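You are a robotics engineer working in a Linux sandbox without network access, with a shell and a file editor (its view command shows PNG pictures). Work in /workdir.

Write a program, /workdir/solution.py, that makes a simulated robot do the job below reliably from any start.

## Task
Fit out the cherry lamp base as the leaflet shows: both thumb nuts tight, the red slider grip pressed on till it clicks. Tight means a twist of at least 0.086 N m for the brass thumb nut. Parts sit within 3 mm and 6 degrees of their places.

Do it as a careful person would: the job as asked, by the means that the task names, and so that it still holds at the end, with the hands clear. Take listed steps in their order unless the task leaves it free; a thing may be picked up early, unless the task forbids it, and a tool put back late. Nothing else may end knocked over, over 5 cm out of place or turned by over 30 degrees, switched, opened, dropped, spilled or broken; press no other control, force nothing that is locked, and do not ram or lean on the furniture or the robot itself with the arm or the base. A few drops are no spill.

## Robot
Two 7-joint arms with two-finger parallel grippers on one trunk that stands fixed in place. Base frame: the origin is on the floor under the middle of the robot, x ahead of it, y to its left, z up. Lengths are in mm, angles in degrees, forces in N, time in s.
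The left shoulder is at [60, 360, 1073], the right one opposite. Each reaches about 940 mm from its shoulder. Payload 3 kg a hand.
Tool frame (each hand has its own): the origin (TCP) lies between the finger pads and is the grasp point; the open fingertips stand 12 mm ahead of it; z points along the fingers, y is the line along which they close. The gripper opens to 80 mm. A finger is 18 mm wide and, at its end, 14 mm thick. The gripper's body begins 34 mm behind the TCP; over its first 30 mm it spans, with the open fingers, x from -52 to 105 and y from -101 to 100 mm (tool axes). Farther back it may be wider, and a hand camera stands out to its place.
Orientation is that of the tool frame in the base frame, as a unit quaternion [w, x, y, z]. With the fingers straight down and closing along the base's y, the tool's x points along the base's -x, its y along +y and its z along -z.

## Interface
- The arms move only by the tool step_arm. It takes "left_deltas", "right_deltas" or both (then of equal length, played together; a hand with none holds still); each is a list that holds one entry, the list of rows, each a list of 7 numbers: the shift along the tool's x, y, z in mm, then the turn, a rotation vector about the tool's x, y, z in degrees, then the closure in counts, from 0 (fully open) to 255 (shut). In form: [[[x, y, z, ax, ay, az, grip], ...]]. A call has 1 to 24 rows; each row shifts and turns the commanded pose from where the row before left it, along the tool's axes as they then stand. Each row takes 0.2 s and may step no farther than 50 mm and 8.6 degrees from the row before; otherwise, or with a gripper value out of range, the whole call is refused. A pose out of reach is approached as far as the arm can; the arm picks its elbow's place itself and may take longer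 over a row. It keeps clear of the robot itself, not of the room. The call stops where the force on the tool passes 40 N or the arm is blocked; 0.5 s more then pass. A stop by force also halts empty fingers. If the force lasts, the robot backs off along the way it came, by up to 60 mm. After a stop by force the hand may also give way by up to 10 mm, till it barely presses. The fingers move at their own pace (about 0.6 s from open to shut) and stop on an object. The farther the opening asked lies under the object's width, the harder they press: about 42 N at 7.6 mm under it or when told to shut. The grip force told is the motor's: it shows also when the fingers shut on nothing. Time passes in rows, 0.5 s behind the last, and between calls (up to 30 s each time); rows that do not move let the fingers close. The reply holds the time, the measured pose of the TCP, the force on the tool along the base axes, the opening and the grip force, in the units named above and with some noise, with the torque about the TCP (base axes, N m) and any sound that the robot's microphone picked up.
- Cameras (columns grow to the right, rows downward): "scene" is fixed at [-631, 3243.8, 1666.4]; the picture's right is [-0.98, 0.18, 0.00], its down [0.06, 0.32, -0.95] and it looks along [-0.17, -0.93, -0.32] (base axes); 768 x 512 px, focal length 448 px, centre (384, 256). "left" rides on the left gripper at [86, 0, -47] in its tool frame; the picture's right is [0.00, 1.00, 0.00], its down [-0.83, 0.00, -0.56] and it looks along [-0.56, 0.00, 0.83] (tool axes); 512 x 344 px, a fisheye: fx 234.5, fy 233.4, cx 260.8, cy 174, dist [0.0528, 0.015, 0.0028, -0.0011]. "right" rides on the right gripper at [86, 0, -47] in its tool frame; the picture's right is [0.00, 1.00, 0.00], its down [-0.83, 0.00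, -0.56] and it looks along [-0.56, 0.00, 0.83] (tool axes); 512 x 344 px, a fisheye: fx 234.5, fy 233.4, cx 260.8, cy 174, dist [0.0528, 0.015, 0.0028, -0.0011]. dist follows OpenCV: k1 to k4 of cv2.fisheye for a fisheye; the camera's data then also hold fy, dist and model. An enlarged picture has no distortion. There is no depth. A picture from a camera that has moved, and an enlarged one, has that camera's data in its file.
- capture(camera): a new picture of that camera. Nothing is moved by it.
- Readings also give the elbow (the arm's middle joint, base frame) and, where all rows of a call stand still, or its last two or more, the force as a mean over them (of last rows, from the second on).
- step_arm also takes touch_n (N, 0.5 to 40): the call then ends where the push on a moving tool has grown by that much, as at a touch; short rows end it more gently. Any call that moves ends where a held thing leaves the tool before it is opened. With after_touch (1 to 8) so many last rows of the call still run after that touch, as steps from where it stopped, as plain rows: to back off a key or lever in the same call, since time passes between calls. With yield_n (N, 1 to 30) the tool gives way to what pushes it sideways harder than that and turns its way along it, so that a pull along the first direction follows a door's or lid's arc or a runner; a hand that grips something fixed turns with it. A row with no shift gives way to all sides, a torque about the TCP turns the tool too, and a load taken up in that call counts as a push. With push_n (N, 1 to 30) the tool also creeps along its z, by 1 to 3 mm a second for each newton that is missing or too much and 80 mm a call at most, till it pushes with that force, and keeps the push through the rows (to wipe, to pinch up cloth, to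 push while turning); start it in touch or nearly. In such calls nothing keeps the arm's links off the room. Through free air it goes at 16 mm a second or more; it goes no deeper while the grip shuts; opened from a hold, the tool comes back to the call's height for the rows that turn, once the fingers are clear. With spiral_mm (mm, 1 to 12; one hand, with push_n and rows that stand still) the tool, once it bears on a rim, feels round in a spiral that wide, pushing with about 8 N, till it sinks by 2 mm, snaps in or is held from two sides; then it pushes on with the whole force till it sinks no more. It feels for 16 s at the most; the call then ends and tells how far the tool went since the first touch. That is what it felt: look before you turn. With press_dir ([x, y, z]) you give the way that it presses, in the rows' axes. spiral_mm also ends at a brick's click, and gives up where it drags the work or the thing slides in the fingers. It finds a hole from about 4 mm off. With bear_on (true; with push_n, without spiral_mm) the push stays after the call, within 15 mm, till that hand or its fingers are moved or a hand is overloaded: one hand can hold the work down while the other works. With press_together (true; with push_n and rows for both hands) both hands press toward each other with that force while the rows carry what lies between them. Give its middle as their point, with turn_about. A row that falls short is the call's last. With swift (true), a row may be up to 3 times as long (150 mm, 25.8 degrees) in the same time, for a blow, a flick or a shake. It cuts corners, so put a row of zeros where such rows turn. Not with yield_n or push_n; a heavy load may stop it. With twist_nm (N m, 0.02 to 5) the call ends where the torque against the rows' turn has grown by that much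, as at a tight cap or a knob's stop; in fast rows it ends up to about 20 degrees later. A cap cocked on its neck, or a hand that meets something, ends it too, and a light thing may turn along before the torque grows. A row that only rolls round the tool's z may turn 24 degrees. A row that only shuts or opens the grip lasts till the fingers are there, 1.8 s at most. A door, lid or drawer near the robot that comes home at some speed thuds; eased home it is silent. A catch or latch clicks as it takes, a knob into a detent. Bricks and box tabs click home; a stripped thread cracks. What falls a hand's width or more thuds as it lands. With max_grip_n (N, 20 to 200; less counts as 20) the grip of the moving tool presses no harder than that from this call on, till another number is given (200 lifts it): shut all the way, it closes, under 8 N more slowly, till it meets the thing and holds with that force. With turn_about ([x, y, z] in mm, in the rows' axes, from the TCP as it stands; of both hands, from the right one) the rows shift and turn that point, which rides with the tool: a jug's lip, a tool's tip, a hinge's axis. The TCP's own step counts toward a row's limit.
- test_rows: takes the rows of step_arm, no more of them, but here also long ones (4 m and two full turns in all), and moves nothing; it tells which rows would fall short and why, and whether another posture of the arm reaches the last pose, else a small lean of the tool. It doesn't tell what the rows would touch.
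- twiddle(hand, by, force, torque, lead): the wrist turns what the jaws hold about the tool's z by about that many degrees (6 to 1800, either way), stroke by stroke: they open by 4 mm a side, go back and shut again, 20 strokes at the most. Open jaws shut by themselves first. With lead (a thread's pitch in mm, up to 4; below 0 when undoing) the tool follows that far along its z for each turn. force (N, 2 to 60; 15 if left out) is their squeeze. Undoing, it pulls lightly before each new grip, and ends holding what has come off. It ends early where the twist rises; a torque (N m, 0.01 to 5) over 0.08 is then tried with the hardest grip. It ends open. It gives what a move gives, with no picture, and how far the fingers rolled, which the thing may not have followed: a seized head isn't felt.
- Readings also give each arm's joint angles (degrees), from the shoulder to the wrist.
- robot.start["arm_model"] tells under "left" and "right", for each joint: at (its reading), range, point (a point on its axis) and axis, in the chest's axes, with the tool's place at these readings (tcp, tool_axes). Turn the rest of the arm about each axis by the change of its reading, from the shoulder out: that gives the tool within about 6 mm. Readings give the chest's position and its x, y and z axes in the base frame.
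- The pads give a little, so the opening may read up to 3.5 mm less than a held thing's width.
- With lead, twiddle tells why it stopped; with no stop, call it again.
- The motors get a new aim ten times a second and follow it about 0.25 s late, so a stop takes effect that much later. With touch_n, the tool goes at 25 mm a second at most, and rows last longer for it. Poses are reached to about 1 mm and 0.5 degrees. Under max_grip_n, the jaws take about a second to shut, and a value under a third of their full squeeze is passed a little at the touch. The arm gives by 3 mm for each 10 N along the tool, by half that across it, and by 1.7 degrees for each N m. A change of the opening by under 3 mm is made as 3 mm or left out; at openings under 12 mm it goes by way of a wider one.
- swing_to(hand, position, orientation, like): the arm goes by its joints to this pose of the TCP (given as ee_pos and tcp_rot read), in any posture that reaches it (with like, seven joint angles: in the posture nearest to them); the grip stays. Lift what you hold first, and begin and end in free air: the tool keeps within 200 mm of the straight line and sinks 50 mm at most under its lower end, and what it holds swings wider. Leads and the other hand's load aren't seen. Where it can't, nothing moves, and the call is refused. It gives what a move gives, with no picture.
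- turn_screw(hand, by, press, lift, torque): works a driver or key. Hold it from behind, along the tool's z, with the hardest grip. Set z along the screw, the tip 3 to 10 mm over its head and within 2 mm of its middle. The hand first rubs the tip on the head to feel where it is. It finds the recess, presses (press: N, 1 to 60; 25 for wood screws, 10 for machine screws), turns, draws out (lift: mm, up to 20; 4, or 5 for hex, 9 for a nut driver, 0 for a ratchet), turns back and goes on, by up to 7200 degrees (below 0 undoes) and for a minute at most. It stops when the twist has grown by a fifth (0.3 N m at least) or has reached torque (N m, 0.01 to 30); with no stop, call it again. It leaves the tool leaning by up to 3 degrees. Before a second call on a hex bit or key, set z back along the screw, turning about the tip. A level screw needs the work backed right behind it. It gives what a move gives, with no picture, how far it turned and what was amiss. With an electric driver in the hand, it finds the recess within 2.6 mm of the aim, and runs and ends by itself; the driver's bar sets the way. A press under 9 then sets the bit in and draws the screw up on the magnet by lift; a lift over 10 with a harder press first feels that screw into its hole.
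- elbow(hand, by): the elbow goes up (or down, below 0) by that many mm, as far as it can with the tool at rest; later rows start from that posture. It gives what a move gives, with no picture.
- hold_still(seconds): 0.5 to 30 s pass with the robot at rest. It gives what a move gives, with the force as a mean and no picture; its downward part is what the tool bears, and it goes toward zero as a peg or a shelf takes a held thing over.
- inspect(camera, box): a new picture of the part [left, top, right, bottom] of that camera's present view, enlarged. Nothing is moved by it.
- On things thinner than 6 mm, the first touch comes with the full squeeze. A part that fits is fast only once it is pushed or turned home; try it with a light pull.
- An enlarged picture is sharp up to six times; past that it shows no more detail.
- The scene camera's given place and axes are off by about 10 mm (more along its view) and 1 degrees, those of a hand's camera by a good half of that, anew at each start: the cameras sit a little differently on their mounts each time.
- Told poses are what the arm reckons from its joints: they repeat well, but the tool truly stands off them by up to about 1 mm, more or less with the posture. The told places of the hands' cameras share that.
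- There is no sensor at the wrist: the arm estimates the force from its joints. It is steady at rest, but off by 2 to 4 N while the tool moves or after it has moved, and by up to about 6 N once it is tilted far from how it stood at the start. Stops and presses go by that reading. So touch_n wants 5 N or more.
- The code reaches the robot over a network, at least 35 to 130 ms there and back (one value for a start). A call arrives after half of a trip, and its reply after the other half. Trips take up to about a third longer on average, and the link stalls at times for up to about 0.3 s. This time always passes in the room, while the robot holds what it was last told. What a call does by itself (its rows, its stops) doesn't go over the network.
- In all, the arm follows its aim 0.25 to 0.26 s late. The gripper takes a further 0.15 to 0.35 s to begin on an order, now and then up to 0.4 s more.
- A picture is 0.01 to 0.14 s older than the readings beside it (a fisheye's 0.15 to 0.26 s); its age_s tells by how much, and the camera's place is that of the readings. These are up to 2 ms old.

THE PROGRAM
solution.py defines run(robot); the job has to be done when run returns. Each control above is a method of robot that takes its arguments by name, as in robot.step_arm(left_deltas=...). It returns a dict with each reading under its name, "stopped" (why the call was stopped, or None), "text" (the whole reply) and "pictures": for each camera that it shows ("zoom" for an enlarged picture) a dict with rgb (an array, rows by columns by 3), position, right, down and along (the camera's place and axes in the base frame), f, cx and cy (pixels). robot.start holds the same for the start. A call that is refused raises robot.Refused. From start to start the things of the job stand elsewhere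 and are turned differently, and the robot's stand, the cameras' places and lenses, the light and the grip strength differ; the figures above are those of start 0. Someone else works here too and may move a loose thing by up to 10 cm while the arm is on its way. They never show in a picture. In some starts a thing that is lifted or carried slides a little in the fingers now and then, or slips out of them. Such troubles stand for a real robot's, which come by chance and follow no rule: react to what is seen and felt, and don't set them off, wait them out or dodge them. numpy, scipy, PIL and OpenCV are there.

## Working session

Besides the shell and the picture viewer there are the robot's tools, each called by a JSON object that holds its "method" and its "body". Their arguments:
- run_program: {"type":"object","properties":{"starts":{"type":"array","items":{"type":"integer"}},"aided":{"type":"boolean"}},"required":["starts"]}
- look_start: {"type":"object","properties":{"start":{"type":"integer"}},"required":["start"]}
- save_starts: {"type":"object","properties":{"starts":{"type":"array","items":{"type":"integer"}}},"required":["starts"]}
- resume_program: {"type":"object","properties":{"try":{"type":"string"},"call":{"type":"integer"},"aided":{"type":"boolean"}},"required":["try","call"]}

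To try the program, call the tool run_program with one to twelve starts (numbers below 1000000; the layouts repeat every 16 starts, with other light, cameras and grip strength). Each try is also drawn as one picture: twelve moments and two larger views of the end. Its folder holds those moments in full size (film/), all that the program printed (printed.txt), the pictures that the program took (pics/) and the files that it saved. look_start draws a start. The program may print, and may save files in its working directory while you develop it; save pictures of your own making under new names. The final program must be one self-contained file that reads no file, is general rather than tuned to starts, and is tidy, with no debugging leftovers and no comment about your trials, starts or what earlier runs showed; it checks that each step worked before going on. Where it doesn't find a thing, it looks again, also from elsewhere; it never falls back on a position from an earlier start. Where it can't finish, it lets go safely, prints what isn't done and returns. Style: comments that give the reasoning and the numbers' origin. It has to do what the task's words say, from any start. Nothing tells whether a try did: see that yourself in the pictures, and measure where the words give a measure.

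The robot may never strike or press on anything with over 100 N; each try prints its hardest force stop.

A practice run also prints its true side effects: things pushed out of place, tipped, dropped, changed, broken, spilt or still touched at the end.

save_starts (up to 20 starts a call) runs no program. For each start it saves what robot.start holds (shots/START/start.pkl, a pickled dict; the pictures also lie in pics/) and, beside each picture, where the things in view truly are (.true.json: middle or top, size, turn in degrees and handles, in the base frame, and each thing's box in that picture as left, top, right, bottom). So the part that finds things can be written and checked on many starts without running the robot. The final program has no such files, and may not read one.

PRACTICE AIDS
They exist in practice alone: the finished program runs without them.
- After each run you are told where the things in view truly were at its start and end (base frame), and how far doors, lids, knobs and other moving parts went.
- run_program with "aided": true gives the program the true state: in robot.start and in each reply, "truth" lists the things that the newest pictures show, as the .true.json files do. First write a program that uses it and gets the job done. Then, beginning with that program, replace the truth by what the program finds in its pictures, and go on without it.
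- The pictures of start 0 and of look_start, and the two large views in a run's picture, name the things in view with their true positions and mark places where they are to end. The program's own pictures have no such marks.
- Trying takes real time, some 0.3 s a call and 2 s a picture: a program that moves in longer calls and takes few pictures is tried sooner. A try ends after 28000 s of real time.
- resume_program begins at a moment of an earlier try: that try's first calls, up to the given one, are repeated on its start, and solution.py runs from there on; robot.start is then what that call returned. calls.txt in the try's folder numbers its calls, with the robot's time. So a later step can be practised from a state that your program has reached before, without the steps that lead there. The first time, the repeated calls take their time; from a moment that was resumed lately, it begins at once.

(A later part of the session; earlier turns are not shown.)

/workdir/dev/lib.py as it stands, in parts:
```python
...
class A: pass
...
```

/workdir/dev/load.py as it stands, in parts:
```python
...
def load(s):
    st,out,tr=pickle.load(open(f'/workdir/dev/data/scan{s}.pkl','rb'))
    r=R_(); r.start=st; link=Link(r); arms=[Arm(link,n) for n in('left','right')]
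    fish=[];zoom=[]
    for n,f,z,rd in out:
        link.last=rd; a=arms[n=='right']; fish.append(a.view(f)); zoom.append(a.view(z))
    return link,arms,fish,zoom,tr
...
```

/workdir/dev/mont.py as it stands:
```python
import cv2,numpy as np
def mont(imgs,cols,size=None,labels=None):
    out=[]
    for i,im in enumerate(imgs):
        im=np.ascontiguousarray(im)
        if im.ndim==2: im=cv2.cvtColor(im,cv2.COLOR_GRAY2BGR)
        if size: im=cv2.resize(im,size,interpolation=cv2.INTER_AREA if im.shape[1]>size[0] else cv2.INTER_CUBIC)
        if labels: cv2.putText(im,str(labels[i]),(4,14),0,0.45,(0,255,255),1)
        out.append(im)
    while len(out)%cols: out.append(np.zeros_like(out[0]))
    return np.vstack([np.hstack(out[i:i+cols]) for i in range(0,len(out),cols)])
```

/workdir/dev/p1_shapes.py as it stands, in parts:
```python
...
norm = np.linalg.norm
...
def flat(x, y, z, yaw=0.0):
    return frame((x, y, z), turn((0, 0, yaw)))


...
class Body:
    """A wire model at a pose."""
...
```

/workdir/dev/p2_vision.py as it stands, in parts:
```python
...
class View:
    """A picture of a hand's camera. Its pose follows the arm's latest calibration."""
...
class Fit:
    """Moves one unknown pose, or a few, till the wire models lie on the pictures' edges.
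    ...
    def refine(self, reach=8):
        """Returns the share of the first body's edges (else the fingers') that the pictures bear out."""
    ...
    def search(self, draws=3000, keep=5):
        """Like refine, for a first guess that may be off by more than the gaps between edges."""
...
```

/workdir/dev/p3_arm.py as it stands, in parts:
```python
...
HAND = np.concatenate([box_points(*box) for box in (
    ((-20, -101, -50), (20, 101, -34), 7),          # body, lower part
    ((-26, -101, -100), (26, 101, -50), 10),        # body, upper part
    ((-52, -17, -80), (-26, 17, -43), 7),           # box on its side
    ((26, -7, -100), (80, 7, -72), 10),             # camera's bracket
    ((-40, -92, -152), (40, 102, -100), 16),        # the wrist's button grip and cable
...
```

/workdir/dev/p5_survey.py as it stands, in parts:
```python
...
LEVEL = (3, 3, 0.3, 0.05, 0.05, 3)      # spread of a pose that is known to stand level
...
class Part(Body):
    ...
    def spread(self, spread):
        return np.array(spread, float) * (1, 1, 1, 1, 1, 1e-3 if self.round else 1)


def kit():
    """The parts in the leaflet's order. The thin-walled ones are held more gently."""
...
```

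```bash
cd /workdir/dev; cat p5_survey.py p6_plan.py
```

```text
# ------------------------------------------------------------------------------ the kit

HOVER = 65.0        # this far over a grasp, the part lies in the middle of the camera's picture
LEVEL = (3, 3, 0.3, 0.05, 0.05, 3)      # spread of a pose that is known to stand level


def plain(red, blue):
    return abs(red) < 0.2 and abs(blue) < 0.25


class Part(Body):
    """A part of the kit.

    `widths` are what the fingers close on, across its y and across its x; a round part has one.
    `tip` is how far over its underside the fingertips hold it, and `shift` how far from its middle
    they may. `seat` is its place in the lamp base's frame; from `mouth` over that on, it can catch
    on something. `colour` judges log(red / green) and log(blue / green), the mat being grey.
    """

    def __init__(self, name, shape, widths, tip, seat, mouth, colour=plain, shift=0.0, rest=0.0, squeeze=30):
        super().__init__(shape)
        self.name, self.tip, self.seat, self.mouth = name, tip, frame(seat), mouth
        self.colour, self.shift, self.rest, self.squeeze = colour, shift, rest, squeeze
        self.round = len(widths) == 1
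        self.yaws = np.arange(0, 360, 15 if self.round else 90)
        self.widths = np.resize(widths, len(self.yaws))
        self.height = shape.tops()[:, 2].max()
        # The liner sinks deeper than the fingers may go: it is let go this far over its seat.
        self.drop = max(0.0, 1.7 - tip - seat[2])
        self.done = False
        self.misses = []        # places where a closer look did not find it

    def grasp(self, yaw, lean, shift=0.0):
        """The tool's pose in the part's frame: the fingers' last 8 mm bear on it."""
        angle = np.radians(abs(lean))
        place = (shift, 0, self.tip + 4 * np.cos(angle) + 8 * np.sin(angle))
        return hand_down(place, yaw, lean) @ frame((0, 0, -8))

    def turns(self):
        """The turns about its upright axis that leave it as it was."""
        return self.yaws if self.round else np.array([0, 180])

    def spread(self, spread):
        return np.array(spread, float) * (1, 1, 1, 1, 1, 1e-3 if self.round else 1)


def kit():
    """The parts in the leaflet's order. The thin-walled ones are held more gently."""
    def nut(side):
        return Part("thumb nut", nut_shape(), (15.8,), 1.2, (side * STUD_X, 0, 7.8), 4.2,
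                    lambda red, blue: blue < -0.08 and red - blue > 0.12 and red < 0.45, squeeze=44)
    return [
        Part("pocket liner", liner_shape(), (42.6, 67.0), 18.0, (0, 0, -30), 30,
             lambda red, blue: blue - red > 0.22, shift=20),
        Part("dimmer module", module_shape(), (24.1, 56.0), 23.5, (0, 0, -21.8), 20, shift=15),
        Part("dimmer insert", insert_shape(), (34.4, 66.8), 2.0, (0, 0, 0.5), 10, shift=20),
        # The plate is taken by its top step: its full width leaves the open jaws no play.
        Part("switch plate", plate_shape(), (61.5, np.nan), 2.7, (0, 0, 0), 13, shift=38, rest=PLATE_REST),
        nut(-1), nut(1),
        Part("slider grip", grip_shape(), (26.7, 11.9), 2.5, (0, 0, 11), 6, lambda red, blue: red > 0.2 and blue > -0.2, squeeze=44),
        Part("pierced dome", dome_shape(), (47.2,), 8.0, (0, POST_Y, 0), 10)]


def jaws_for(width):
    """The opening with which the fingers come down round a part."""
    return width + 8


# ------------------------------------------------------------------------------ finding things

class Survey:
    """Finds the bench, the lamp base and the parts, and keeps the room's map up to date."""

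    def __init__(self, arms, parts):
        self.arms, self.parts = arms, parts
        self.base = Body(base_shape())
        self.fixtures = []
        self.white = {}
        self.stale = True       # whether the bench has to be looked over anew
        for arm in arms:
            Fit([], [], camera=(4, 4, 4, 0.6, 0.6, 0.6), finger_views=[arm.first_view]).search()
            arm.finger_view = arm.zoom((100, 124, 420, 344))
        self.room = Room(arms, self.find_bench())

    def find_bench(self):
        views = [arm.first_view for arm in self.arms]
        for roll in (30, -60, 0):
            plan = Plan(flat(0, 0, BENCH_Z), (250, 1250), (-850, 850), 4.0)
            score, pose = plan.matches(views, bench_shape(), 0, np.arange(-70, 71), 1)[0]
            if score > 0.38:
                bench = Body(bench_shape(), pose)
                Fit(views, [(bench, (6, 6, 0.1, 0.01, 0.01, 1))]).refine()
                return bench
            for arm in self.arms:       # turning on the spot is all that is safe while the wall is unknown
                arm.line(arm.aim @ flat(0, 0, 0, roll))
                views.append(arm.capture())
        raise Trouble("the bench with the grey mat is not to be seen")

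    def bodies(self, but=None):
        return [body for body in [self.base, *self.fixtures, *self.parts] if body.pose is not None and body is not but]

    def scan(self, from_behind):
        """Pictures all along the bench, 80 mm apart: a wide and an enlarged one from each place."""
        bench = self.room.bench.pose
        heading, lean, xs = (180, -15, range(110, -61, -20)) if from_behind else (0, 0, range(-65, -166, -20))
        stations = {arm: [] for arm in self.arms}
        for y in range(-170, 471, 80):
            poses = [bench @ hand_down((x, y, 285), heading, lean) for x in xs]
            arm = min(self.arms, key=lambda arm: norm(arm.chain.shoulder - poses[0][:3, 3]))
            stations[arm] += [pose for pose, ok in zip(poses, self.room.reaches(arm, poses)) if ok][:1]
        wide, close = [], []
        for arm in self.arms[::-1]:
            if stations[arm]:
                self.room.park(self.room.other(arm))
                arm.open_to(80)
            for pose in stations[arm]:
                self.room.travel(arm, pose)
                wide.append(arm.capture())
                close.append(arm.zoom((131, 0, 381, 250)))      # all that the fingers leave free
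        return wide, close

    def sweep(self):
        """Looks the bench over from the front, and from behind if something is still missing."""
        loose = [part for part in self.parts if not part.done]
        for part in loose:
            part.pose = None
        for from_behind in (False, True):
            wide, close = self.scan(from_behind)
            if not self.find_base(close):
                continue
            first = not self.white
            if first:
                self.calibrate(close)
            if first or not from_behind:
                self.room.learn([stereo(a, b) for a, b in zip(wide, wide[1:]) if a.arm is b.arm])
            if first:
                self.room.forget(self.base)
                self.room.update([self.base])
                self.calibrate(close + self.circle_base())
            self.find_parts(close, [part for part in loose if part.pose is None])
            for body in self.bodies():
                self.room.forget(body)
            self.room.update(self.bodies())
            if all(part.pose is not None for part in loose):
                break
        if self.base.pose is None:
            raise Trouble("the lamp base is not to be seen")
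        self.stale = False

    def base_middle(self):
        """Points around the pocket and the post."""
        return apply(self.base.pose, [(x, y, 0) for x in (-70, 70) for y in (-55, 85)])

    def circle_base(self):
        """Close pictures of the base from opposite sides, in which a camera's errors show reversed."""
        arm = min(self.arms, key=lambda arm: norm(arm.chain.shoulder - self.base.pose[:3, 3]))
        self.room.park(self.room.other(arm))
        views = []
        for heading in yaw_of(self.room.bench.pose) + np.array([0, -45, 45, -90, 90]):
            poses = [hand_down(self.base.pose[:3, 3] + (0, 0, height), heading + yaw)
                     for height, yaw in ((140, 0), (80, -90), (80, 90))]
            if self.room.reaches(arm, poses).all():
                for pose in poses:
                    self.room.travel(arm, pose)
                    views.append(arm.zoom_on(self.base_middle(), most=300))
                break
        return views

    def move_base(self, pose):
        """What is fitted already goes with the base."""
        for part in self.parts:
            if part.done:
                part.pose = pose @ inv(self.base.pose) @ part.pose
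        self.base.pose = pose

    def find_base(self, views):
        shape = base_shape()
        for part in self.parts:
            if part.done:
                shape.add(part.shape, part.seat[:3, 3])
        # Front and back differ only by the post, so a base that is known is not taken to have turned round.
        yaws = np.arange(-180, 180, 2) if self.base.pose is None else (
            yaw_of(inv(self.room.bench.pose) @ self.base.pose) + np.arange(-60, 61, 2))
        plan = Plan(self.room.bench.pose, (-230, 260), (-340, 340), 2.0)
        score, pose = plan.matches(views, shape, BASE_HEIGHT, yaws, 1)[0]
        if score > 0.27:
            base = Body(shape, pose)
            Fit(views, [(base, LEVEL)]).refine()
            if self.base.pose is None or norm(apply(inv(self.base.pose) @ base.pose, (60, 0, 0)) - (60, 0, 0)) > 4:
                self.move_base(base.pose)
        return self.base.pose is not None

    def calibrate(self, views):
        """The cameras sit a little differently each time: the base and the fingers tell how."""
        spread = np.array([3, 3, 0.6, 0.05, 0.05, 1])
        mat = apply(self.room.bench.pose, [(x, y, 0) for x in range(-150, 150, 15) for y in range(-280, 281, 15)])
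        for arm in sorted(self.arms, key=lambda arm: norm(arm.chain.shoulder - self.base.pose[:3, 3])):
            mine = [view for view in views if view.arm is arm] or [arm.first_view]
            Fit(mine, [(self.base, spread)], camera=(2, 2, 2, 0.6, 0.6, 0.6), finger_views=[arm.finger_view]).refine(20)
            spread = spread / 10        # the nearer arm has settled where the base is
            grey = np.concatenate([view.colours(mat, [self.base]) for view in mine + [arm.first_view]])
            self.white[arm] = np.median(grey[grey.mean(1) >= np.median(grey.mean(1))], axis=0)
        Fit(views, [(self.room.bench, (6, 6, 0.1, 0.01, 0.01, 1))]).refine(12)

    def coloured_like(self, part, body, views):
        """Whether the body has the part's colour in the picture that shows it best lit."""
        points = body.tops(3)
        seen = [np.median(colours, axis=0) - self.white[view.arm] for view in views
                for colours in [view.colours(points, [self.base])] if len(colours) > len(points) / 3]
        if not seen:
            return False
        red, green, blue = max(seen, key=np.mean)
        return part.colour(red - green, blue - green)

    def find_parts(self, views, parts):
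        """Larger parts first, since the small ones' outlines also fit details of the large."""
        plan = Plan(self.room.bench.pose, (-230, 260), (-340, 480), 1.5)
        for part in sorted(parts, key=lambda part: -np.ptp(part.shape.tops(), axis=0).max()):
            taken = np.any([self.room.footprint(body, 2) for body in self.bodies() if body not in self.fixtures], axis=0)
            yaws = [0] if part.round else np.arange(0, 180, 110 / np.ptp(part.shape.tops()[:, 0]) + 1)
            found = []
            for rest in {0.0, part.rest}:
                for score, pose in plan.matches(views, part.shape, rest, yaws, 10, [self.base]):
                    body = Body(part.shape, pose)
                    under = self.room.footprint(body, 0)
                    if score < 0.2 or taken[under].mean() > 0.2 or np.percentile(self.room.clutter[under], 80) > part.height + rest + 22:
                        continue
                    score += Fit(views, [(body, part.spread(LEVEL))], self.bodies()).refine(4)
                    score -= 0.15 * sum(norm(place - body.pose[:3, 3]) < 10 for place in part.misses)
                    if score > 0.62 and self.coloured_like(part, body, views):
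                        found.append((score, body.pose))
            log('found', part.name, *[f'{s:.2f}@{p[:3, 3].round(1)}' for s, p in sorted(found, key=lambda f: -f[0])[:2]])
            if found:
                part.pose = max(found, key=lambda find: find[0])[1]
                if part.pose[2, 3] > BENCH_Z + 6 and not self.fixtures:
                    block = Shape()
                    block.solid((-55, -32, -PLATE_REST), (55, 32, 0))
                    self.fixtures.append(Body(block, part.pose))

# ------------------------------------------------------------------------------ planning

LEANS = np.array([0, *(side * lean for lean in (5, 10, 13, 16, 20, 24, 28, 33, 40) for side in (-1, 1))])
Way = namedtuple("Way", "merit arm grasp width goal final")


class Planner:
    """Chooses arm and grasp such that the hand has room both where a part is and where it goes."""

    def __init__(self, survey):
        self.survey, self.room = survey, survey.room

    def worth(self, arm, hands, opening):
        """Rates poses of a hand by their clearance; -inf where it is out of reach or would touch."""
        sound = np.ones(len(hands), bool)
        for lift in (0, HOVER):
            if sound.any():
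                sound[sound] = self.room.reaches(arm, raised(hands[sound], lift))
        kept = np.zeros(len(hands))
        kept[sound] = self.room.clearance(hands[sound], opening)
        # From the robot's side the camera has the best light.
        facing = -hands[:, :2, 0] @ self.room.bench.pose[:2, 0]
        return np.where(kept > 0, 11 - 11 / kept.clip(1) + 0.4 * facing, -np.inf)

    def merits(self, arm, part, pose, shift=0.0):
        """Rates each yaw and lean of the hand on the part at this pose; upright is the surest hold."""
        merit = np.full((len(part.yaws), len(LEANS)), -np.inf)
        for width in set(part.widths[:1] if shift else part.widths[np.isfinite(part.widths)]):
            some = part.widths == width
            hands = np.array([pose @ part.grasp(yaw, lean, shift) for yaw in part.yaws[some] for lean in LEANS])
            merit[some] = self.worth(arm, hands, jaws_for(width)).reshape(-1, len(LEANS))
        return merit - 0.1 * abs(LEANS) - 1.2 * (LEANS != 0) - 2 * (shift != 0)

    def carry(self, arm, part, here, goal, shift=0.0, final=False):
        """The best way to take the part to `goal`, given the merits `here` where it is."""
        best = Way(-np.inf, arm, None, None, goal, final)
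        if np.isinf(here).all():
            return best
        there = self.merits(arm, part, goal, shift)
        options = zip(np.searchsorted(part.yaws, part.turns()), part.turns())
        for steps, turned in [(0, 0)] if shift else options:
            ends = np.array([here, np.roll(there, -steps, 0)])
            if final:       # a nut is screwed on about the tool's axis
                ends[..., abs(LEANS) > (0 if part.name == "thumb nut" else 20)] = -np.inf
            both = ends.min(0) + 0.2 * ends.sum(0)
            yaw, lean = np.unravel_index(both.argmax(), both.shape)
            if both.max() > best.merit:
                best = Way(both.max(), arm, part.grasp(part.yaws[yaw], LEANS[lean], shift), part.widths[yaw],
                           goal @ flat(0, 0, 0, turned), final)
        return best

    def spots(self, part):
        """Poses for the part on free places of the mat, the roomiest first."""
        room = self.room
        free = ndimage.distance_transform_edt(room.heights < 1) * room.CELL
        places = apply(room.bench.pose, [(x, y, 0) for x in range(-160, 131, 15) for y in range(-220, 271, 15)])
        gaps = free[room.cells(places)[0]] - norm(part.shape.tops()[:, :2], axis=1).max()
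        chosen = []
        for place, gap in sorted(zip(places, gaps), key=lambda pair: -pair[1]):
            if gap > 8 and len(chosen) < 16 and all(norm(place - other) > 45 for other in chosen):
                chosen.append(place)
                yield [flat(*place, yaw_of(room.bench.pose) + yaw) for yaw in range(0, 360, 45)]

    def plan(self, part, seat):
        """The way to the part's seat or, where no grasp serves at both ends, to a place to change over."""
        self.room.update(self.survey.bodies(part))
        arms = self.survey.arms
        here = {(arm, 0): self.merits(arm, part, part.pose) for arm in arms}
        ways = [self.carry(arm, part, here[arm, 0], seat, final=True) for arm in arms]
        if part.shift and max(merit.max() for merit in here.values()) < 3:
            here.update({(arm, shift): self.merits(arm, part, part.pose, shift)
                         for arm in arms for shift in (-part.shift, part.shift)})
        enough = 1.2 * max(merit.max() for merit in here.values()) - 3      # a change over costs 3
        for spots in self.spots(part):
            if max(way.merit for way in ways) >= enough:
                break
            for spot in spots[:1 if part.round else 4 if len(here) == len(arms) else 8]:
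                onward = max(self.carry(arm, part, self.merits(arm, part, spot), seat, final=True).merit for arm in arms)
                for (arm, shift), merits in here.items():
                    way = self.carry(arm, part, merits, spot, shift)
                    ways.append(way._replace(merit=min(way.merit, onward) + 0.1 * onward - 3))
        way = max(ways, key=lambda way: way.merit)
        if way.merit == -np.inf:
            raise Trouble(f"no hand has the room and the reach to take the {part.name} to its place")
        log('plan', part.name, way.arm.name, 'merit', round(way.merit, 1), 'grasp', way.grasp[:3, 3].round(), 'lean', round(180 - tilt_of(way.grasp)), 'yaw', round(yaw_of(part.pose @ way.grasp @ np.diag([-1., 1, -1, 1]))), 'clear', self.room.clearance([part.pose @ way.grasp, way.goal @ way.grasp], jaws_for(way.width)), 'to', 'seat' if way.final else way.goal[:2, 3].round(), round(yaw_of(way.goal @ way.grasp @ np.diag([-1., 1, -1, 1]))))
        return way

    def resting_place(self, arm, part):
        """A free place at which the arm can set down the part as it holds it now."""
        self.room.update(self.survey.bodies(part))
        best = -np.inf, None
        for spots in self.spots(part):
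            worth = self.worth(arm, np.array(spots) @ inv(arm.held), jaws_for(arm.opening))
            best = max(best, (worth.max(), spots[worth.argmax()]), key=lambda pair: pair[0])
            if best[0] > 9:
                break
        if best[1] is None:
            raise Trouble(f"there is no free place for the {part.name}")
        return best[1]
```

```bash
cd /workdir/dev; cat p7_job.py; cat x_log.py; cat build.sh lib.py mo.py t_plan.py
```

```text
# ------------------------------------------------------------------------------ handling

TOUCH = 8.0         # N; the arm's estimate of the force is off by up to 6
STEP = 1.5          # of a descent by feel
HELD_BACK = 1.5     # a free arm lands within 1 mm of its aim; held back this far, it presses with 4 N
# The fits have 0.8 to 1.2 mm of play, so these shifts in the hand's x and y cover 2 mm around the aim.
SEARCH = ((0, 0), (1, 0), (-1, 0), (0, 1), (0, -1), (2, 0), (-2, 0), (1.3, 1.3), (-1.3, -1.3), (1.3, -1.3), (-1.3, 1.3))
# Spreads of a held part's pose about the pads: x level and along them, y from pad to pad, z up.
JUST_GRIPPED = (0.4, 0.8, 0.4, 0.4, 0.6, 1.0)
CARRIED = (0.25, 0.2, 3.0, 0.3, 4.0, 0.4)       # it can slide down or swing about the pads
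PITCH = 0.7         # of the studs' M4 thread; a nut runs down in six turns
TIGHTEN = 0.12      # N m; the task's 0.086 with room for the error of the wrist's estimate


class Job:
    """Fits the parts one after the other."""

    def __init__(self, link, parts):
        self.link, self.parts = link, parts
        self.arms = [Arm(link, name) for name in ("left", "right")]
        self.survey = Survey(self.arms, parts)
        self.room, self.base = self.survey.room, self.survey.base
        self.planner = Planner(self.survey)

    def fitted(self):
        return [part for part in self.parts if part.done]

    # Looking

    def sight(self, arm, part):
        """Takes a close look at a part that lies free; says whether it is there."""
        view = arm.zoom_on(part.outline(12))
        seen = Body(part.shape, part.pose)
        support = Fit([view], [(seen, part.spread(LEVEL))], self.survey.bodies(part)).search()
        log('sight', part.name, round(support, 2), six(inv(part.pose) @ seen.pose), view=view, bodies=[seen])
        if support < 0.4 or not self.survey.coloured_like(part, seen, [view]):
            return False
        part.pose = seen.pose
        return True

    def look_at_load(self, arm, part, spread):
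        """Measures how the part sits between the pads.

        One picture tells little about depth, so the fit may only move the part as it can have moved.
        """
        if arm.opening < arm.gripped - 3:
            raise Trouble(f"the {part.name} has slipped out of the fingers")
        body = Body(part.shape, arm.pose @ arm.held)
        view = arm.zoom_on(body.outline(6), most=344)
        across = view.tool[:3, 1]
        pads = flat(*apply(view.tool, (0, 0, 8)), np.degrees(np.arctan2(-across[0], across[1])))
        seen = Pivoted(part.shape, pads, inv(pads) @ view.tool @ arm.held)
        fit = Fit([view], [(seen, part.spread(spread))])
        support = fit.search()
        log('load', part.name, round(support, 2), six(inv(pads) @ seen.pose), arm.opening, view=view, bodies=[seen])
        if support < 0.35:
            raise Trouble(f"the {part.name} does not sit in the fingers as it should")
        arm.hold(part, inv(view.tool) @ seen.pose @ seen.inner)

    def look_at_base(self, arm, part):
        """Measures the base from over the seat, where the arm's own errors are those of the fitting."""
        view = arm.zoom_on(self.survey.base_middle(), most=300)
        screens = self.fitted() + ([] if arm.held is None else [Body(part.shape, arm.pose @ arm.held)])
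        seen = Body(self.base.shape, self.base.pose)
        support = Fit([view], [(seen, (1, 1, 0.05, 0.02, 0.02, 0.4))], screens).refine(10)
        if support < 0.45:
            support = Fit([view], [(seen, (6, 6, 0.05, 0.02, 0.02, 3))], screens).search()
        log('base', round(support, 2), six(inv(self.base.pose) @ seen.pose), view=view, bodies=[seen], screens=screens + [seen])
        if support < 0.4:
            self.survey.stale = True
            raise Trouble("the lamp base is not where it was")
        self.survey.move_base(seen.pose)

    def look_at_stem(self, arm, part):
        """The slider's stem shares the module's play on the studs; returns where it is on the base."""
        stem = Body(stem_shape(), self.base.pose)
        view = arm.zoom_on(stem.outline(8))
        support = Fit([view], [(stem, (0.8, 0.8, 0.2, 0.02, 0.02, 0.3))], [Body(part.shape, arm.pose @ arm.held)]).search()
        log('stem', round(support, 2), six(inv(self.base.pose) @ stem.pose), view=view, bodies=[stem])
        return frame((inv(self.base.pose) @ stem.pose)[:3, 3] * (1, 1, 0) * (support > 0.4))

    def seated(self, arm, part, over=0.0):
        """Whether the picture shows the part in its seat, or `over` mm higher."""
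        seat = raised(self.base.pose @ part.seat, over)
        seen = Body(part.shape, seat)
        view = arm.zoom_on(seen.outline(8), most=344)
        others = [self.base] + [other for other in self.fitted() if other is not part]
        support = Fit([view], [(seen, part.spread((0.7, 0.7, 2, 1.5, 1.5, 1.5)))], others).search()
        off = inv(seat) @ seen.pose
        log('check', part.name, round(support, 2), six(off), view=view, bodies=[seen], screens=others + [seen])
        # The task allows 3 mm and 6 degrees; the rest is for the error of the measurement.
        return support > 0.38 and norm(off[:3, 3]) < 2.5 and norm(turn_vector(off[:3, :3])) < 4

    # Moving

    def rise(self, arm, by=HOVER):
        stopped = arm.line(raised(arm.pose, by), 12)
        if stopped:
            raise Trouble(f"the {arm.name} hand is caught: {stopped}")

    def feel_down(self, arm, goal, mouth):
        """Lowers the hand to `goal`, the last stretch step by step; returns how far above it stuck.

        The told pose shows a touch far sooner than the estimated force. Above `mouth` the hand is
        still free, and its aim is corrected by what it missed the last step by.
        """
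        heights = np.arange(0, mouth + 2.5 * STEP, STEP)[::-1]
        if arm.aim[2, 3] > goal[2, 3] + heights[0] + 25:
            arm.line(raised(goal, heights[0] + 20), 12, touch_n=TOUCH)
        arm.line(raised(goal, heights[0] + STEP), 5, touch_n=TOUCH)
        bias = np.zeros(3)
        for height in heights:
            miss = (arm.pose - goal)[:3, 3]
            if miss[2] > height + STEP + HELD_BACK:
                break
            if height + STEP > mouth:
                bias -= 0.5 * miss * (1, 1, 0)
            arm.line(frame(bias) @ raised(goal, height))
        log('down', (arm.pose - goal)[:3, 3].round(1), arm.reading('force'))
        return (arm.pose - goal)[2, 3]

    def let_go(self, arm):
        arm.open_to(jaws_for(arm.opening))
        arm.hold(None, None)

    def approach(self, part):
        """Brings a hand over the part, wherever that lies by now. Returns the way planned for it."""
        for _ in range(4):
            if part.pose is None or self.survey.stale:
                self.survey.sweep()
            if part.pose is None:
                raise Trouble(f"the {part.name} is not to be seen")
            way = self.planner.plan(part, raised(self.base.pose @ part.seat, part.drop))
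            self.room.update(self.survey.bodies())
            self.room.park(self.room.other(way.arm))
            way.arm.open_to(jaws_for(way.width))
            self.room.travel(way.arm, raised(part.pose @ way.grasp, HOVER))
            expected = part.pose
            if not self.sight(way.arm, part):
                part.misses.append(part.pose[:3, 3])
                part.pose = None
            elif norm((part.pose - expected)[:3, 3]) < 3:
                return way
        raise Trouble(f"the {part.name} is never where it was seen")

    def pick(self, part):
        way = self.approach(part)
        arm, pose, part.pose = way.arm, part.pose, None
        short = self.feel_down(arm, pose @ way.grasp, 0)
        if short > 2:
            raise Trouble(f"the fingers landed {short:.0f} mm too high at the {part.name}")
        arm.open_to(0, max_grip_n=part.squeeze)
        log('closed', arm.opening, way.width, arm.reading('grasp_force'))
        if abs(arm.opening - way.width + 1) > 3:        # the pads give a little
            raise Trouble(f"the fingers closed to {arm.opening:.1f} mm on the {part.name}, not to {way.width}")
        held = inv(arm.pose) @ pose
        held[1, 3] = 0      # the closing fingers have centred it
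        arm.gripped = arm.opening
        arm.hold(part, held)
        self.look_at_load(arm, part, JUST_GRIPPED)
        self.room.update(self.survey.bodies())
        self.rise(arm)
        return way

    def put_down(self, arm, part, spot):
        self.room.travel(arm, raised(spot @ inv(arm.held), HOVER))
        self.look_at_load(arm, part, CARRIED)
        self.feel_down(arm, raised(spot @ inv(arm.held), -0.3), 3)
        part.pose = spot
        self.let_go(arm)
        self.rise(arm)

    def bring(self, part):
        """Gets the part over its seat. Returns the arm, and the pose on the base to lower it to."""
        for _ in range(3):
            way = self.pick(part)
            if way.final:
                on_base = inv(self.base.pose) @ way.goal
                self.room.travel(way.arm, raised(way.goal @ inv(way.arm.held), HOVER))
                self.look_at_load(way.arm, part, CARRIED)
                self.look_at_base(way.arm, part)
                return way.arm, on_base
            self.put_down(way.arm, part, way.goal)
        raise Trouble(f"no grasp on the {part.name} leaves room at its seat")

    def insert(self, arm, part, on_base, taken):
        """Lowers the part till `taken` says that it has gone in, trying round about the aim."""
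        for x, y in SEARCH:
            hand = self.base.pose @ on_base @ inv(arm.held)
            across = hand[:3, 1]
            hand = frame(x * np.cross(across, (0, 0, 1)) + y * across) @ hand
            if taken(hand):
                return
            arm.line(raised(arm.pose, 6), 3)
            self.look_at_load(arm, part, CARRIED)       # the touch may have tipped it
        raise Trouble(f"the {part.name} does not go into its place")

    # The three kinds of fitting

    def lay_in(self, arm, part, on_base):
        self.insert(arm, part, on_base, lambda hand: self.feel_down(arm, hand, part.mouth - part.drop) < 2.2)
        self.let_go(arm)
        self.rise(arm)

    def screw_on(self, arm, part, on_base):
        def caught(hand):
            """Turns the nut on the stud's tip. Once the thread has taken it, it resists a light pull."""
            start, end = (raised(hand, part.mouth - 1.7) @ arm.held @ flat(0, 0, 0, yaw) @ inv(arm.held)
                          for yaw in (60, -60))
            self.feel_down(arm, start, 1.7)     # the arm's give makes 4 N of the 1.7 mm
            arm.line(end)
            touch = arm.pose
            arm.line(raised(touch, 3), 2)       # about 5 N; at 11 the base begins to tip
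            lifted = (arm.pose - touch)[2, 3]
            log('pull', round(lifted, 1), arm.reading('force'))
            if lifted < 1.2:
                arm.line(raised(hand, part.mouth))
            return lifted < 1.2
        self.insert(arm, part, on_base, caught)
        rolled = arm.twiddle(90)[0]
        arm.hold(None, None)
        # From now on the tool's axis is the stud's, so that the strokes don't drag the base about.
        stud = self.base.pose @ part.seat
        arm.line(frame(stud[:3, 3] + (0, 0, part.mouth + 4 + 12), arm.aim[:3, :3]))
        stops = 0
        while stops < 2 and rolled < 8 * 360:
            more, stopped = arm.twiddle(720 if rolled < 5 * 360 else 240)
            rolled += more
            stops = stops + 1 if stopped else 0
            log('twiddle', more, stopped, (arm.pose - stud)[:3, 3].round(1))
            if stopped and "twist" not in stopped:
                raise Trouble(f"the {part.name} was lost while turning it: {stopped}")
        # A last stroke with the hardest grip: the pads only slip at well over the twist asked for.
        arm.open_to(0)
        arm.rows([(0, 0, 0, 0, 0, 4)] * 8)
        log('stroke', arm.opening, arm.reading('grasp_force'))
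        self.let_go(arm)
        self.rise(arm)

    def press(self, arm):
        """Pushes straight down till the click; push fits go home under 25 N or less."""
        start = arm.pose
        for depth in np.arange(2, 23, 2):       # the arm gives by 1 mm for each 1.7 N
            if self.link.clicked or arm.reading("force")[2] > 32 or arm.line(raised(start, -depth), 1):
                break
        log('press', depth, self.link.clicked, arm.reading('force'), (arm.pose - start)[:3, 3].round(1))
        arm.line(start, 5)

    def snap_on(self, arm, part, on_base):
        on_base = self.look_at_stem(arm, part) @ on_base
        self.link.clicked = False
        self.insert(arm, part, on_base, lambda hand: self.feel_down(arm, raised(hand, 1.5), part.mouth - 1.5) < 2)
        self.press(arm)
        self.let_go(arm)
        if not self.link.clicked:       # it has slid up between the pads: the fingertips press on its top
            self.rise(arm, 25)
            arm.open_to(0)
            top = self.base.pose @ on_base @ (0, 0, part.height + 12, 1)
            self.feel_down(arm, frame(top[:3], arm.aim[:3, :3]), 3)
            self.press(arm)
        self.rise(arm)
        if not self.link.clicked:
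            raise Trouble(f"the {part.name} has not clicked")

    def fit(self, part):
        arm, on_base = self.bring(part)
        {"thumb nut": self.screw_on, "slider grip": self.snap_on}.get(part.name, self.lay_in)(arm, part, on_base)
        if not self.seated(arm, part):
            self.look_at_base(arm, part)
            if not self.seated(arm, part):
                raise Trouble(f"the {part.name} does not sit in its place")
        part.pose, part.done = self.base.pose @ part.seat, True

    def free_hands(self, part):
        """After a trouble: sets down what a hand still holds, and lifts the hands clear."""
        for arm in self.arms:
            if arm.held is not None and arm.opening > 5:
                self.rise(arm, 40)
                self.put_down(arm, part, self.planner.resting_place(arm, part))
            elif arm.pose[2, 3] < HIGH - 60:
                self.let_go(arm)
                self.rise(arm)
            arm.hold(None, None)

    def work(self):
        for part in self.parts:
            for _ in range(4):
                try:
                    self.fit(part)
                    checkpoint(self, part.name)
                    break
                except Trouble as trouble:
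                    print(f"Setback: {trouble}.")
                    checkpoint(self, f'TROUBLE {trouble}')
                    self.free_hands(part)
            else:
                return


def run(robot):
    parts = kit()
    try:
        job = Job(Link(robot), parts)
        job.work()
        for arm in job.arms:
            job.room.park(arm)
    except (Trouble, robot.Refused) as trouble:
        print(f"Given up: {trouble}.")
    missing = [part.name for part in parts if not part.done]
    print(f"Not done: {', '.join(missing)}." if missing else "The lamp base is fitted out.")

# ---- development logging
import pickle
np.set_printoptions(suppress=True,linewidth=200,precision=2)
LOG={'n':0,'link':None}
def six(p): return np.r_[p[:3,3],turn_vector(p[:3,:3])].round(2)
def log(*a,view=None,bodies=(),screens=None):
    if view is not None:
        LOG['n']+=1; k=1
        im=np.ascontiguousarray((255*(view.rgb[...,::-1]/255)**0.7).astype(np.uint8))
        for b in bodies:
            p=apply(b.pose,b.edges(view.pose[:3,3])); p=p[view.sees(p[:,::2],bodies if screens is None else screens).all(1)]
            for q in view.project(p): cv2.polylines(im,[(q[1:4]*16).astype(np.int32)],False,(0,255,0),1,cv2.LINE_AA,4)
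        cv2.imwrite(f"o{LOG['n']:03d}_{a[0]}.jpg",im[::-1,::-1])
        pickle.dump(dict(data=view.data,opening=view.opening,error=view.arm.camera_error,mount=view.arm.camera_mount,poses=[b.pose for b in bodies],what=a[:2]),open(f"o{LOG['n']:03d}_{a[0]}.pkl",'wb'))
        a=a+(f"#{LOG['n']}",)
    with open('log.txt','a') as f: print(f"[{LOG['link'].last['clock']:.0f} c{LOG['link'].calls}]" if LOG['link'] else '',*a,file=f)
_call=Link.call
def _logged(self,tool,**k):
    LOG['link']=self; self.calls=getattr(self,'calls',0)+1
    r=_call(self,tool,**k)
    t=r.get('text','')
    if r.get('heard'): log('   HEARD:',r['heard'])
    if r.get('stopped') and 'twist' not in r['stopped']: log('   STOP:',tool,r['stopped'][:90])
    return r
Link.call=_logged

class _P(pickle.Pickler):
    def persistent_id(self,o):
        if LOG['link'] is not None and o is LOG['link'].robot: return ('robot',)
        if isinstance(o,type) and globals().get(o.__name__) is o and o.__module__==Link.__module__: return ('g',o.__name__)
        if type(o).__name__=='function' and o.__module__==Link.__module__: return ('f',o.__name__)
        return None
def checkpoint(job,name=''):
    with open(f"state_c{job.link.calls}.pkl",'wb') as f: _P(f).dump(job)
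    log('checkpoint',name)
def restore(robot,path):
    class U(pickle.Unpickler):
        def persistent_load(self,p):
            return robot if p[0]=='robot' else globals().get(p[1])
    job=U(open(path,'rb')).load()
    for old,new in zip(job.parts,kit()):
        keep={k:getattr(old,k) for k in ('pose','done','misses') if hasattr(old,k)}
        old.__class__=new.__class__; old.__dict__.update(new.__dict__); old.__dict__.update(keep)
    job.link.last=robot.start; LOG['link']=job.link
    return job
#!/bin/bash
# usage: build.sh [extra.py ...]   (extra files are appended: test code)
cd /workdir/dev
cat p1_shapes.py > ../solution.py
for f in p2_vision.py p3_arm.py p4_room.py p5_survey.py p6_plan.py p7_job.py "$@"; do [ -f $f ] && { echo >> ../solution.py; cat $f >> ../solution.py; }; done
python -c "import ast;ast.parse(open('/workdir/solution.py').read())" && wc -l ../solution.py
import pickle,numpy as np,sys,cv2,glob,subprocess
sys.path.insert(0,'/workdir/dev')
from mont import mont
src=''.join(open('/workdir/dev/'+f).read()+'\n' for f in ('p1_shapes.py','p2_vision.py','p3_arm.py','p4_room.py','p5_survey.py','p6_plan.py','p7_job.py','x_log.py'))
__name__='sol'
exec(compile(src,'sol','exec'),globals())
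class R: start=None
def overlay(view,bodies,screens=None):
    im=np.ascontiguousarray((255*(view.rgb[...,::-1]/255)**0.7).astype(np.uint8))
    for b in bodies:
        p=apply(b.pose,b.edges(view.pose[:3,3])); p=p[view.sees(p[:,::2],bodies if screens is None else screens).all(1)]
        for q in view.project(p): cv2.polylines(im,[(q[1:4]*16).astype(np.int32)],False,(0,255,0),1,cv2.LINE_AA,4)
    return im[::-1,::-1]
class A: pass
def lv(run,n):
    f=glob.glob(f'/workdir/runs/{run:03d}_*/o{n:03d}_*.pkl')[0]; d=pickle.load(open(f,'rb'))
    a=A(); a.camera_error=d['error']; a.camera_mount=d['mount']
    return View(d['data'],a,d['opening']),d
log=lambda *a,**k:print(*a)
import sys,glob,cv2
from mont import mont
fs=[]
for a in sys.argv[1:]:
    r,s,ns=a.split(':')
    fs+=[glob.glob(f'/workdir/runs/{int(r):03d}_start{s}/o{int(n):03d}_*.jpg')[0] for n in ns.split(',')]
cols=4 if len(fs)>6 else 3
cv2.imwrite('/workdir/dev/v.png',mont([cv2.imread(f) for f in fs],cols,(380,380) if cols==4 else (480,480),[f.split('/')[-2][4:]+' '+f.split('/')[-1][:-4] for f in fs]))
from load import *
ims=[]
def why(pl,p,pose):
    R=pl.room; out=[]
    for arm in pl.survey.arms:
        for yaw,w in zip(p.yaws,p.widths):
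            if np.isnan(w): continue
            H=np.array([pose@p.grasp(yaw,l) for l in LEANS]); j,ok=arm.chain.solve(H); j2,ok2=arm.chain.solve(raised(H,HOVER)); wg=R.wall_gap(arm,j)
            pts=np.r_[finger_points(jaws_for(w)),HAND]
            for h,l,o,o2,g in zip(H,LEANS,ok,ok2,wg):
                if not o: continue
                c,z=R.cells(apply(h,pts)); pen=R.grown[0][c]-z; i=pen.argmax()
                out.append((max(pen[i],6-g),arm.name,round(wrap(yaw+yaw_of(pose))),l,bool(o2),round(g),pts[i].round(),apply(h,pts[i]).round(),int((pen>0).sum())))
    out.sort(key=lambda o:o[0])
    for o in out[:3]: print('      ',round(o[0],1),*o[1:])

for s in map(int,sys.argv[1:]):
    link,arms,fish,zoom,tr=load(s); t0=time.time(); print('=====',s)
    parts=kit()
    for a in arms: a.zoom=(lambda a: lambda box:a.first_view)(a)
    sv=Survey(arms,parts); sv.scan=lambda b:(fish,zoom); sv.circle_base=lambda:[]
    import load as L_; L_.log=lambda *a:None
    sv.sweep(); L_.log=print
    for p in parts:
        T=[t for t in tr if t['name'].split()[-1]==p.name.split()[-1]]
        if p.pose is None:
            T=[t for t in T if all(q.pose is None or norm(q.pose[:2,3]-t['centre'][:2])>8 for q in parts)]
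            print('MISSING',p.name,[t['centre'] for t in T]); p.pose=flat(*T[0]['centre'][:2],BENCH_Z,T[0]['yaw'])
        elif min(norm(p.pose[:2,3]-t['centre'][:2]) for t in T)>4: print('WRONG',p.name,p.pose[:3,3],[t['centre'] for t in T])
    sv.room.update(sv.bodies())
    H=sv.room.heights[::-1,::-1][60:380,100:560]
    im=cv2.applyColorMap((H.clip(0,127)*2).astype(np.uint8),cv2.COLORMAP_TURBO); im[H<1]=0; ims.append(im)
    pl=Planner(sv); t1=time.time()
    for p in parts:
        try:
            for _ in range(3):
                _,arm,g,w,goal,final=pl.plan(p,raised(sv.base.pose@p.seat,p.drop)); p.pose=raised(goal,-p.drop*final)
                if final: break
        except Trouble as e: print('TROUBLE',e); why(pl,p,p.pose); why(pl,p,raised(sv.base.pose@p.seat,p.drop)); p.pose=sv.base.pose@p.seat
        p.done=True
    print('times',round(t1-t0,1),round(time.time()-t1,1))
cv2.imwrite(f'v{sys.argv[1]}.png',mont(ims,4,(391,272),sys.argv[1:]))
```

```bash
cd /workdir/dev; cat x_t5.py; tail -8 ../runs/033_start1/calls.txt | cut -c1-400; cat ../runs/033_start1/printed.txt | tail -12; python mo.py 33:1:1,2,3,4,5,6; grep -h -i "refus\|no way" ../runs/032_start28/*.txt | cut -c1-500 | head
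```

```text
def run(robot):
    job=Job(Link(robot),kit()); job.survey.sweep(); checkpoint(job,'surveyed')
    L,Rr=job.arms; room=job.room
    room.park(L); Rr.open_to(30)
    for lean,h in ((35,45),(42,55),(50,65),(-48,35),(-58,45)):
        yaw=90 if lean>0 else -90
        p=hand_down((560,-100,BENCH_Z+h),yaw,lean)
        try: room.travel(Rr,raised(p,90))
        except Trouble as t: log(t); continue
        Rr.line(raised(p,10),10,touch_n=8)
        for d in np.arange(8,-45,-1.5):
            Rr.line(raised(p,d)); 
            if (Rr.pose-p)[2,3]-d>1.8: break
        pts=np.r_[finger_points(30),HAND]; z=apply(Rr.pose,pts)[:,2]
        log('lean',lean,'tcp z',round(Rr.pose[2,3]-BENCH_Z,1),'model lowest',round(z.min()-BENCH_Z,1),pts[z.argmin()].round(),Rr.reading('force'))
        Rr.line(raised(p,100),10)
    for i in (6,2,7,1,4,0):
        part=job.parts[i]; home=part.pose; way=job.pick(part); arm=way.arm; other=room.other(arm)
        if arm is not Rr: job.put_down(arm,part,home); continue
        target=np.array([520,20,1020.]); 
        g=hand_down(target+(0,-25,0),90,70); room.travel(arm,raised(arm.pose,100)); arm.swing(g,arm.chain.solve([g])[0][0])
        g2=hand_down(target+(0,64,64),-90,45); other.swing(raised(g2,60)@frame((0,0,-60)),other.chain.solve([g2])[0][0]); other.line(g2)
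        v=other.zoom_on(Body(part.shape,arm.pose@arm.held).outline(8),most=300)
        b=Body(part.shape,arm.pose@arm.held); s=Fit([v],[(b,(3,3,3,2,2,2))]).search()
        log('under',part.name,s,view=v,bodies=[b])
        other.line(raised(g2,60)@frame((0,0,-80))); room.park(other)
        g=raised(home@inv(arm.held),180); arm.swing(g,arm.chain.solve([g])[0][0]); job.put_down(arm,part,home)
235 272.1 s step_arm
236 272.9 s step_arm
237 273.6 s step_arm
238 275.7 s step_arm
239 276.9 s hold_still
240 277.0 s inspect
241 278.9 s step_arm
242 280.0 s swing_to
    reply = self.link.call("swing_to", hand=self.name, position=goal[:3, 3].tolist(),
                           orientation=[float(v) for v in (w, x, y, z)], like=joints.tolist())
  File "solution.py", line 1750, in _logged
    r=_call(self,tool,**k)
  File "solution.py", line 882, in call
    reply = getattr(self.robot, tool)(**arguments)
           ~~~~~~~~~~~~^^
Refused: it found no way there; nothing moved
Given up: it found no way there; nothing moved.
```

View /workdir/dev/v.png

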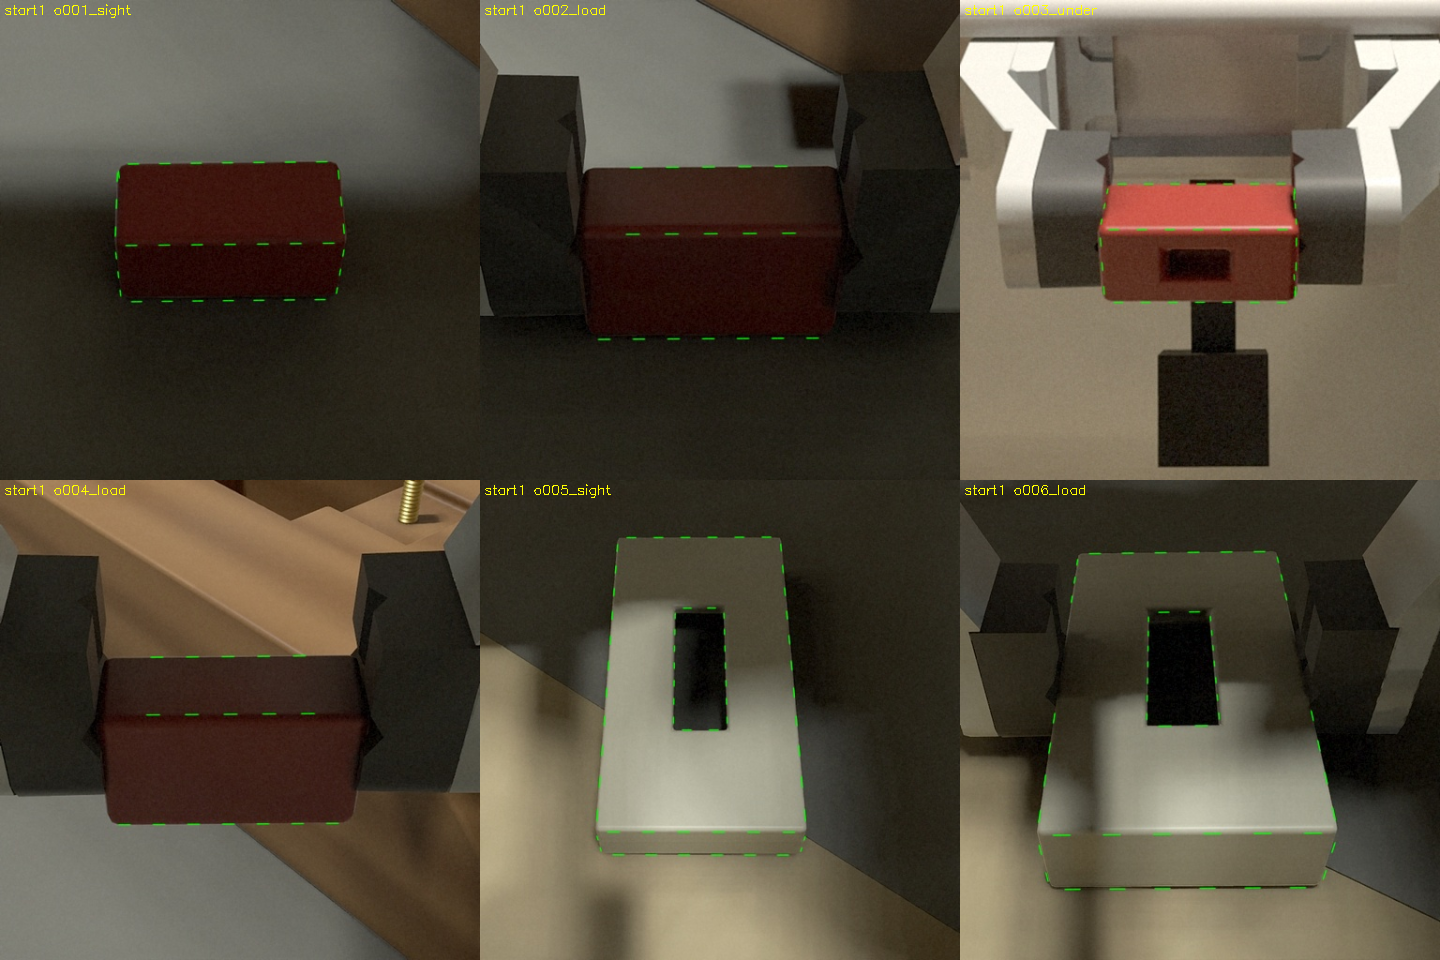

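```bash
cd /workdir/dev
cat > t5.py <<'E'
from lib import *
import collections
K={p.name:p for p in kit()}
def shrunk(d,k):
    d=dict(d); h,w=d['rgb'].shape[:2]; W,H=round(w*k),round(h*k)
    d['rgb']=cv2.resize(d['rgb'],(W,H),interpolation=cv2.INTER_AREA)
    for n in ('f','fy','cx','cy'):
        if n in d: d[n]=d[n]*W/w
    return d
res=collections.defaultdict(list)
for f in sorted(glob.glob('/workdir/runs/03[12]_*/o*.pkl')):
    d=pickle.load(open(f,'rb')); what,name=d['what']
    if what not in('sight','load'): continue
    a=A(); a.camera_error=d['error']; a.camera_mount=d['mount']
    v=View(d['data'],a,d['opening']); p=K[name]
    if what=='load':
        continue
    pose=d['poses'][0]; scale=d['data']['f']/norm(pose[:3,3]-v.pose[:3,3])
    row=[scale]
    for cap in (99,5,3.5):
        vv=View(shrunk(d['data'],min(1,cap/scale)),a,d['opening'])
        b=Body(p.shape,pose); s=Fit([vv],[(b,p.spread(LEVEL))]).refine(5); row+=[s,norm((b.pose-pose)[:3,3])]
    # a false place
    for cap in (99,5,3.5):
        vv=View(shrunk(d['data'],min(1,cap/scale)),a,d['opening'])
        b=Body(p.shape,pose@flat(9,7,0,25)); row+=[Fit([vv],[(b,p.spread((1,1,.3,.05,.05,1)))]).search(500,2)]
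    res[what,name].append(row)
for k,r in res.items():
    r=np.array(r); print(k,len(r),d['data']['rgb'].shape); print('  med',np.median(r,0)); print('  min',r.min(0)); print('  max',r.max(0))
E
time python t5.py
```

```text
('sight', 'pocket liner') 22 (512, 512, 3)
  med [4.45 0.56 0.15 0.56 0.15 0.57 0.16 0.14 0.14 0.14]
  min [3.26 0.23 0.01 0.23 0.01 0.23 0.02 0.1  0.1  0.1 ]
  max [4.84 0.65 0.48 0.65 0.48 0.65 0.48 0.19 0.19 0.19]
('sight', 'dimmer module') 11 (512, 512, 3)
  med [3.29 0.7  0.07 0.7  0.07 0.7  0.07 0.18 0.18 0.18]
  min [2.85 0.23 0.03 0.23 0.03 0.23 0.03 0.14 0.14 0.14]
  max [3.49 0.77 0.23 0.77 0.23 0.77 0.23 0.21 0.21 0.21]
('sight', 'dimmer insert') 8 (512, 512, 3)
  med [5.11 0.75 0.11 0.75 0.11 0.81 0.11 0.13 0.12 0.11]
  min [4.34 0.55 0.03 0.54 0.02 0.67 0.05 0.09 0.09 0.1 ]
  max [5.39 0.81 0.27 0.8  0.27 0.83 0.29 0.18 0.17 0.16]
('sight', 'switch plate') 6 (512, 512, 3)
  med [3.12 0.69 0.08 0.69 0.08 0.69 0.08 0.15 0.15 0.15]
  min [3.01 0.63 0.05 0.63 0.05 0.63 0.05 0.12 0.12 0.12]
  max [3.17 0.72 0.28 0.72 0.28 0.72 0.28 0.18 0.18 0.18]
('sight', 'thumb nut') 11 (512, 512, 3)
  med [9.26 0.65 0.04 0.7  0.04 0.71 0.06 0.17 0.16 0.16]
  min [8.31 0.53 0.01 0.58 0.03 0.6  0.03 0.13 0.11 0.06]
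  max [9.72 0.73 0.11 0.73 0.08 0.76 0.16 0.21 0.2  0.2 ]
('sight', 'slider grip') 4 (512, 512, 3)
  med [8.51 0.62 0.06 0.69 0.11 0.72 0.25 0.18 0.13 0.11]
  min [7.69 0.59 0.02 0.67 0.04 0.68 0.08 0.14 0.11 0.09]
  max [8.84 0.68 0.08 0.74 0.25 0.76 0.36 0.18 0.17 0.14]
('sight', 'pierced dome') 5 (512, 512, 3)
  med [5.26 0.54 0.09 0.54 0.15 0.56 0.12 0.17 0.17 0.14]
  min [5.1  0.52 0.09 0.51 0.06 0.52 0.03 0.1  0.11 0.1 ]
  max [5.31 0.57 0.2  0.56 0.17 0.6  0.16 0.19 0.18 0.17]
real	0m14.367s
user	0m16.828s
sys	0m1.190s
```

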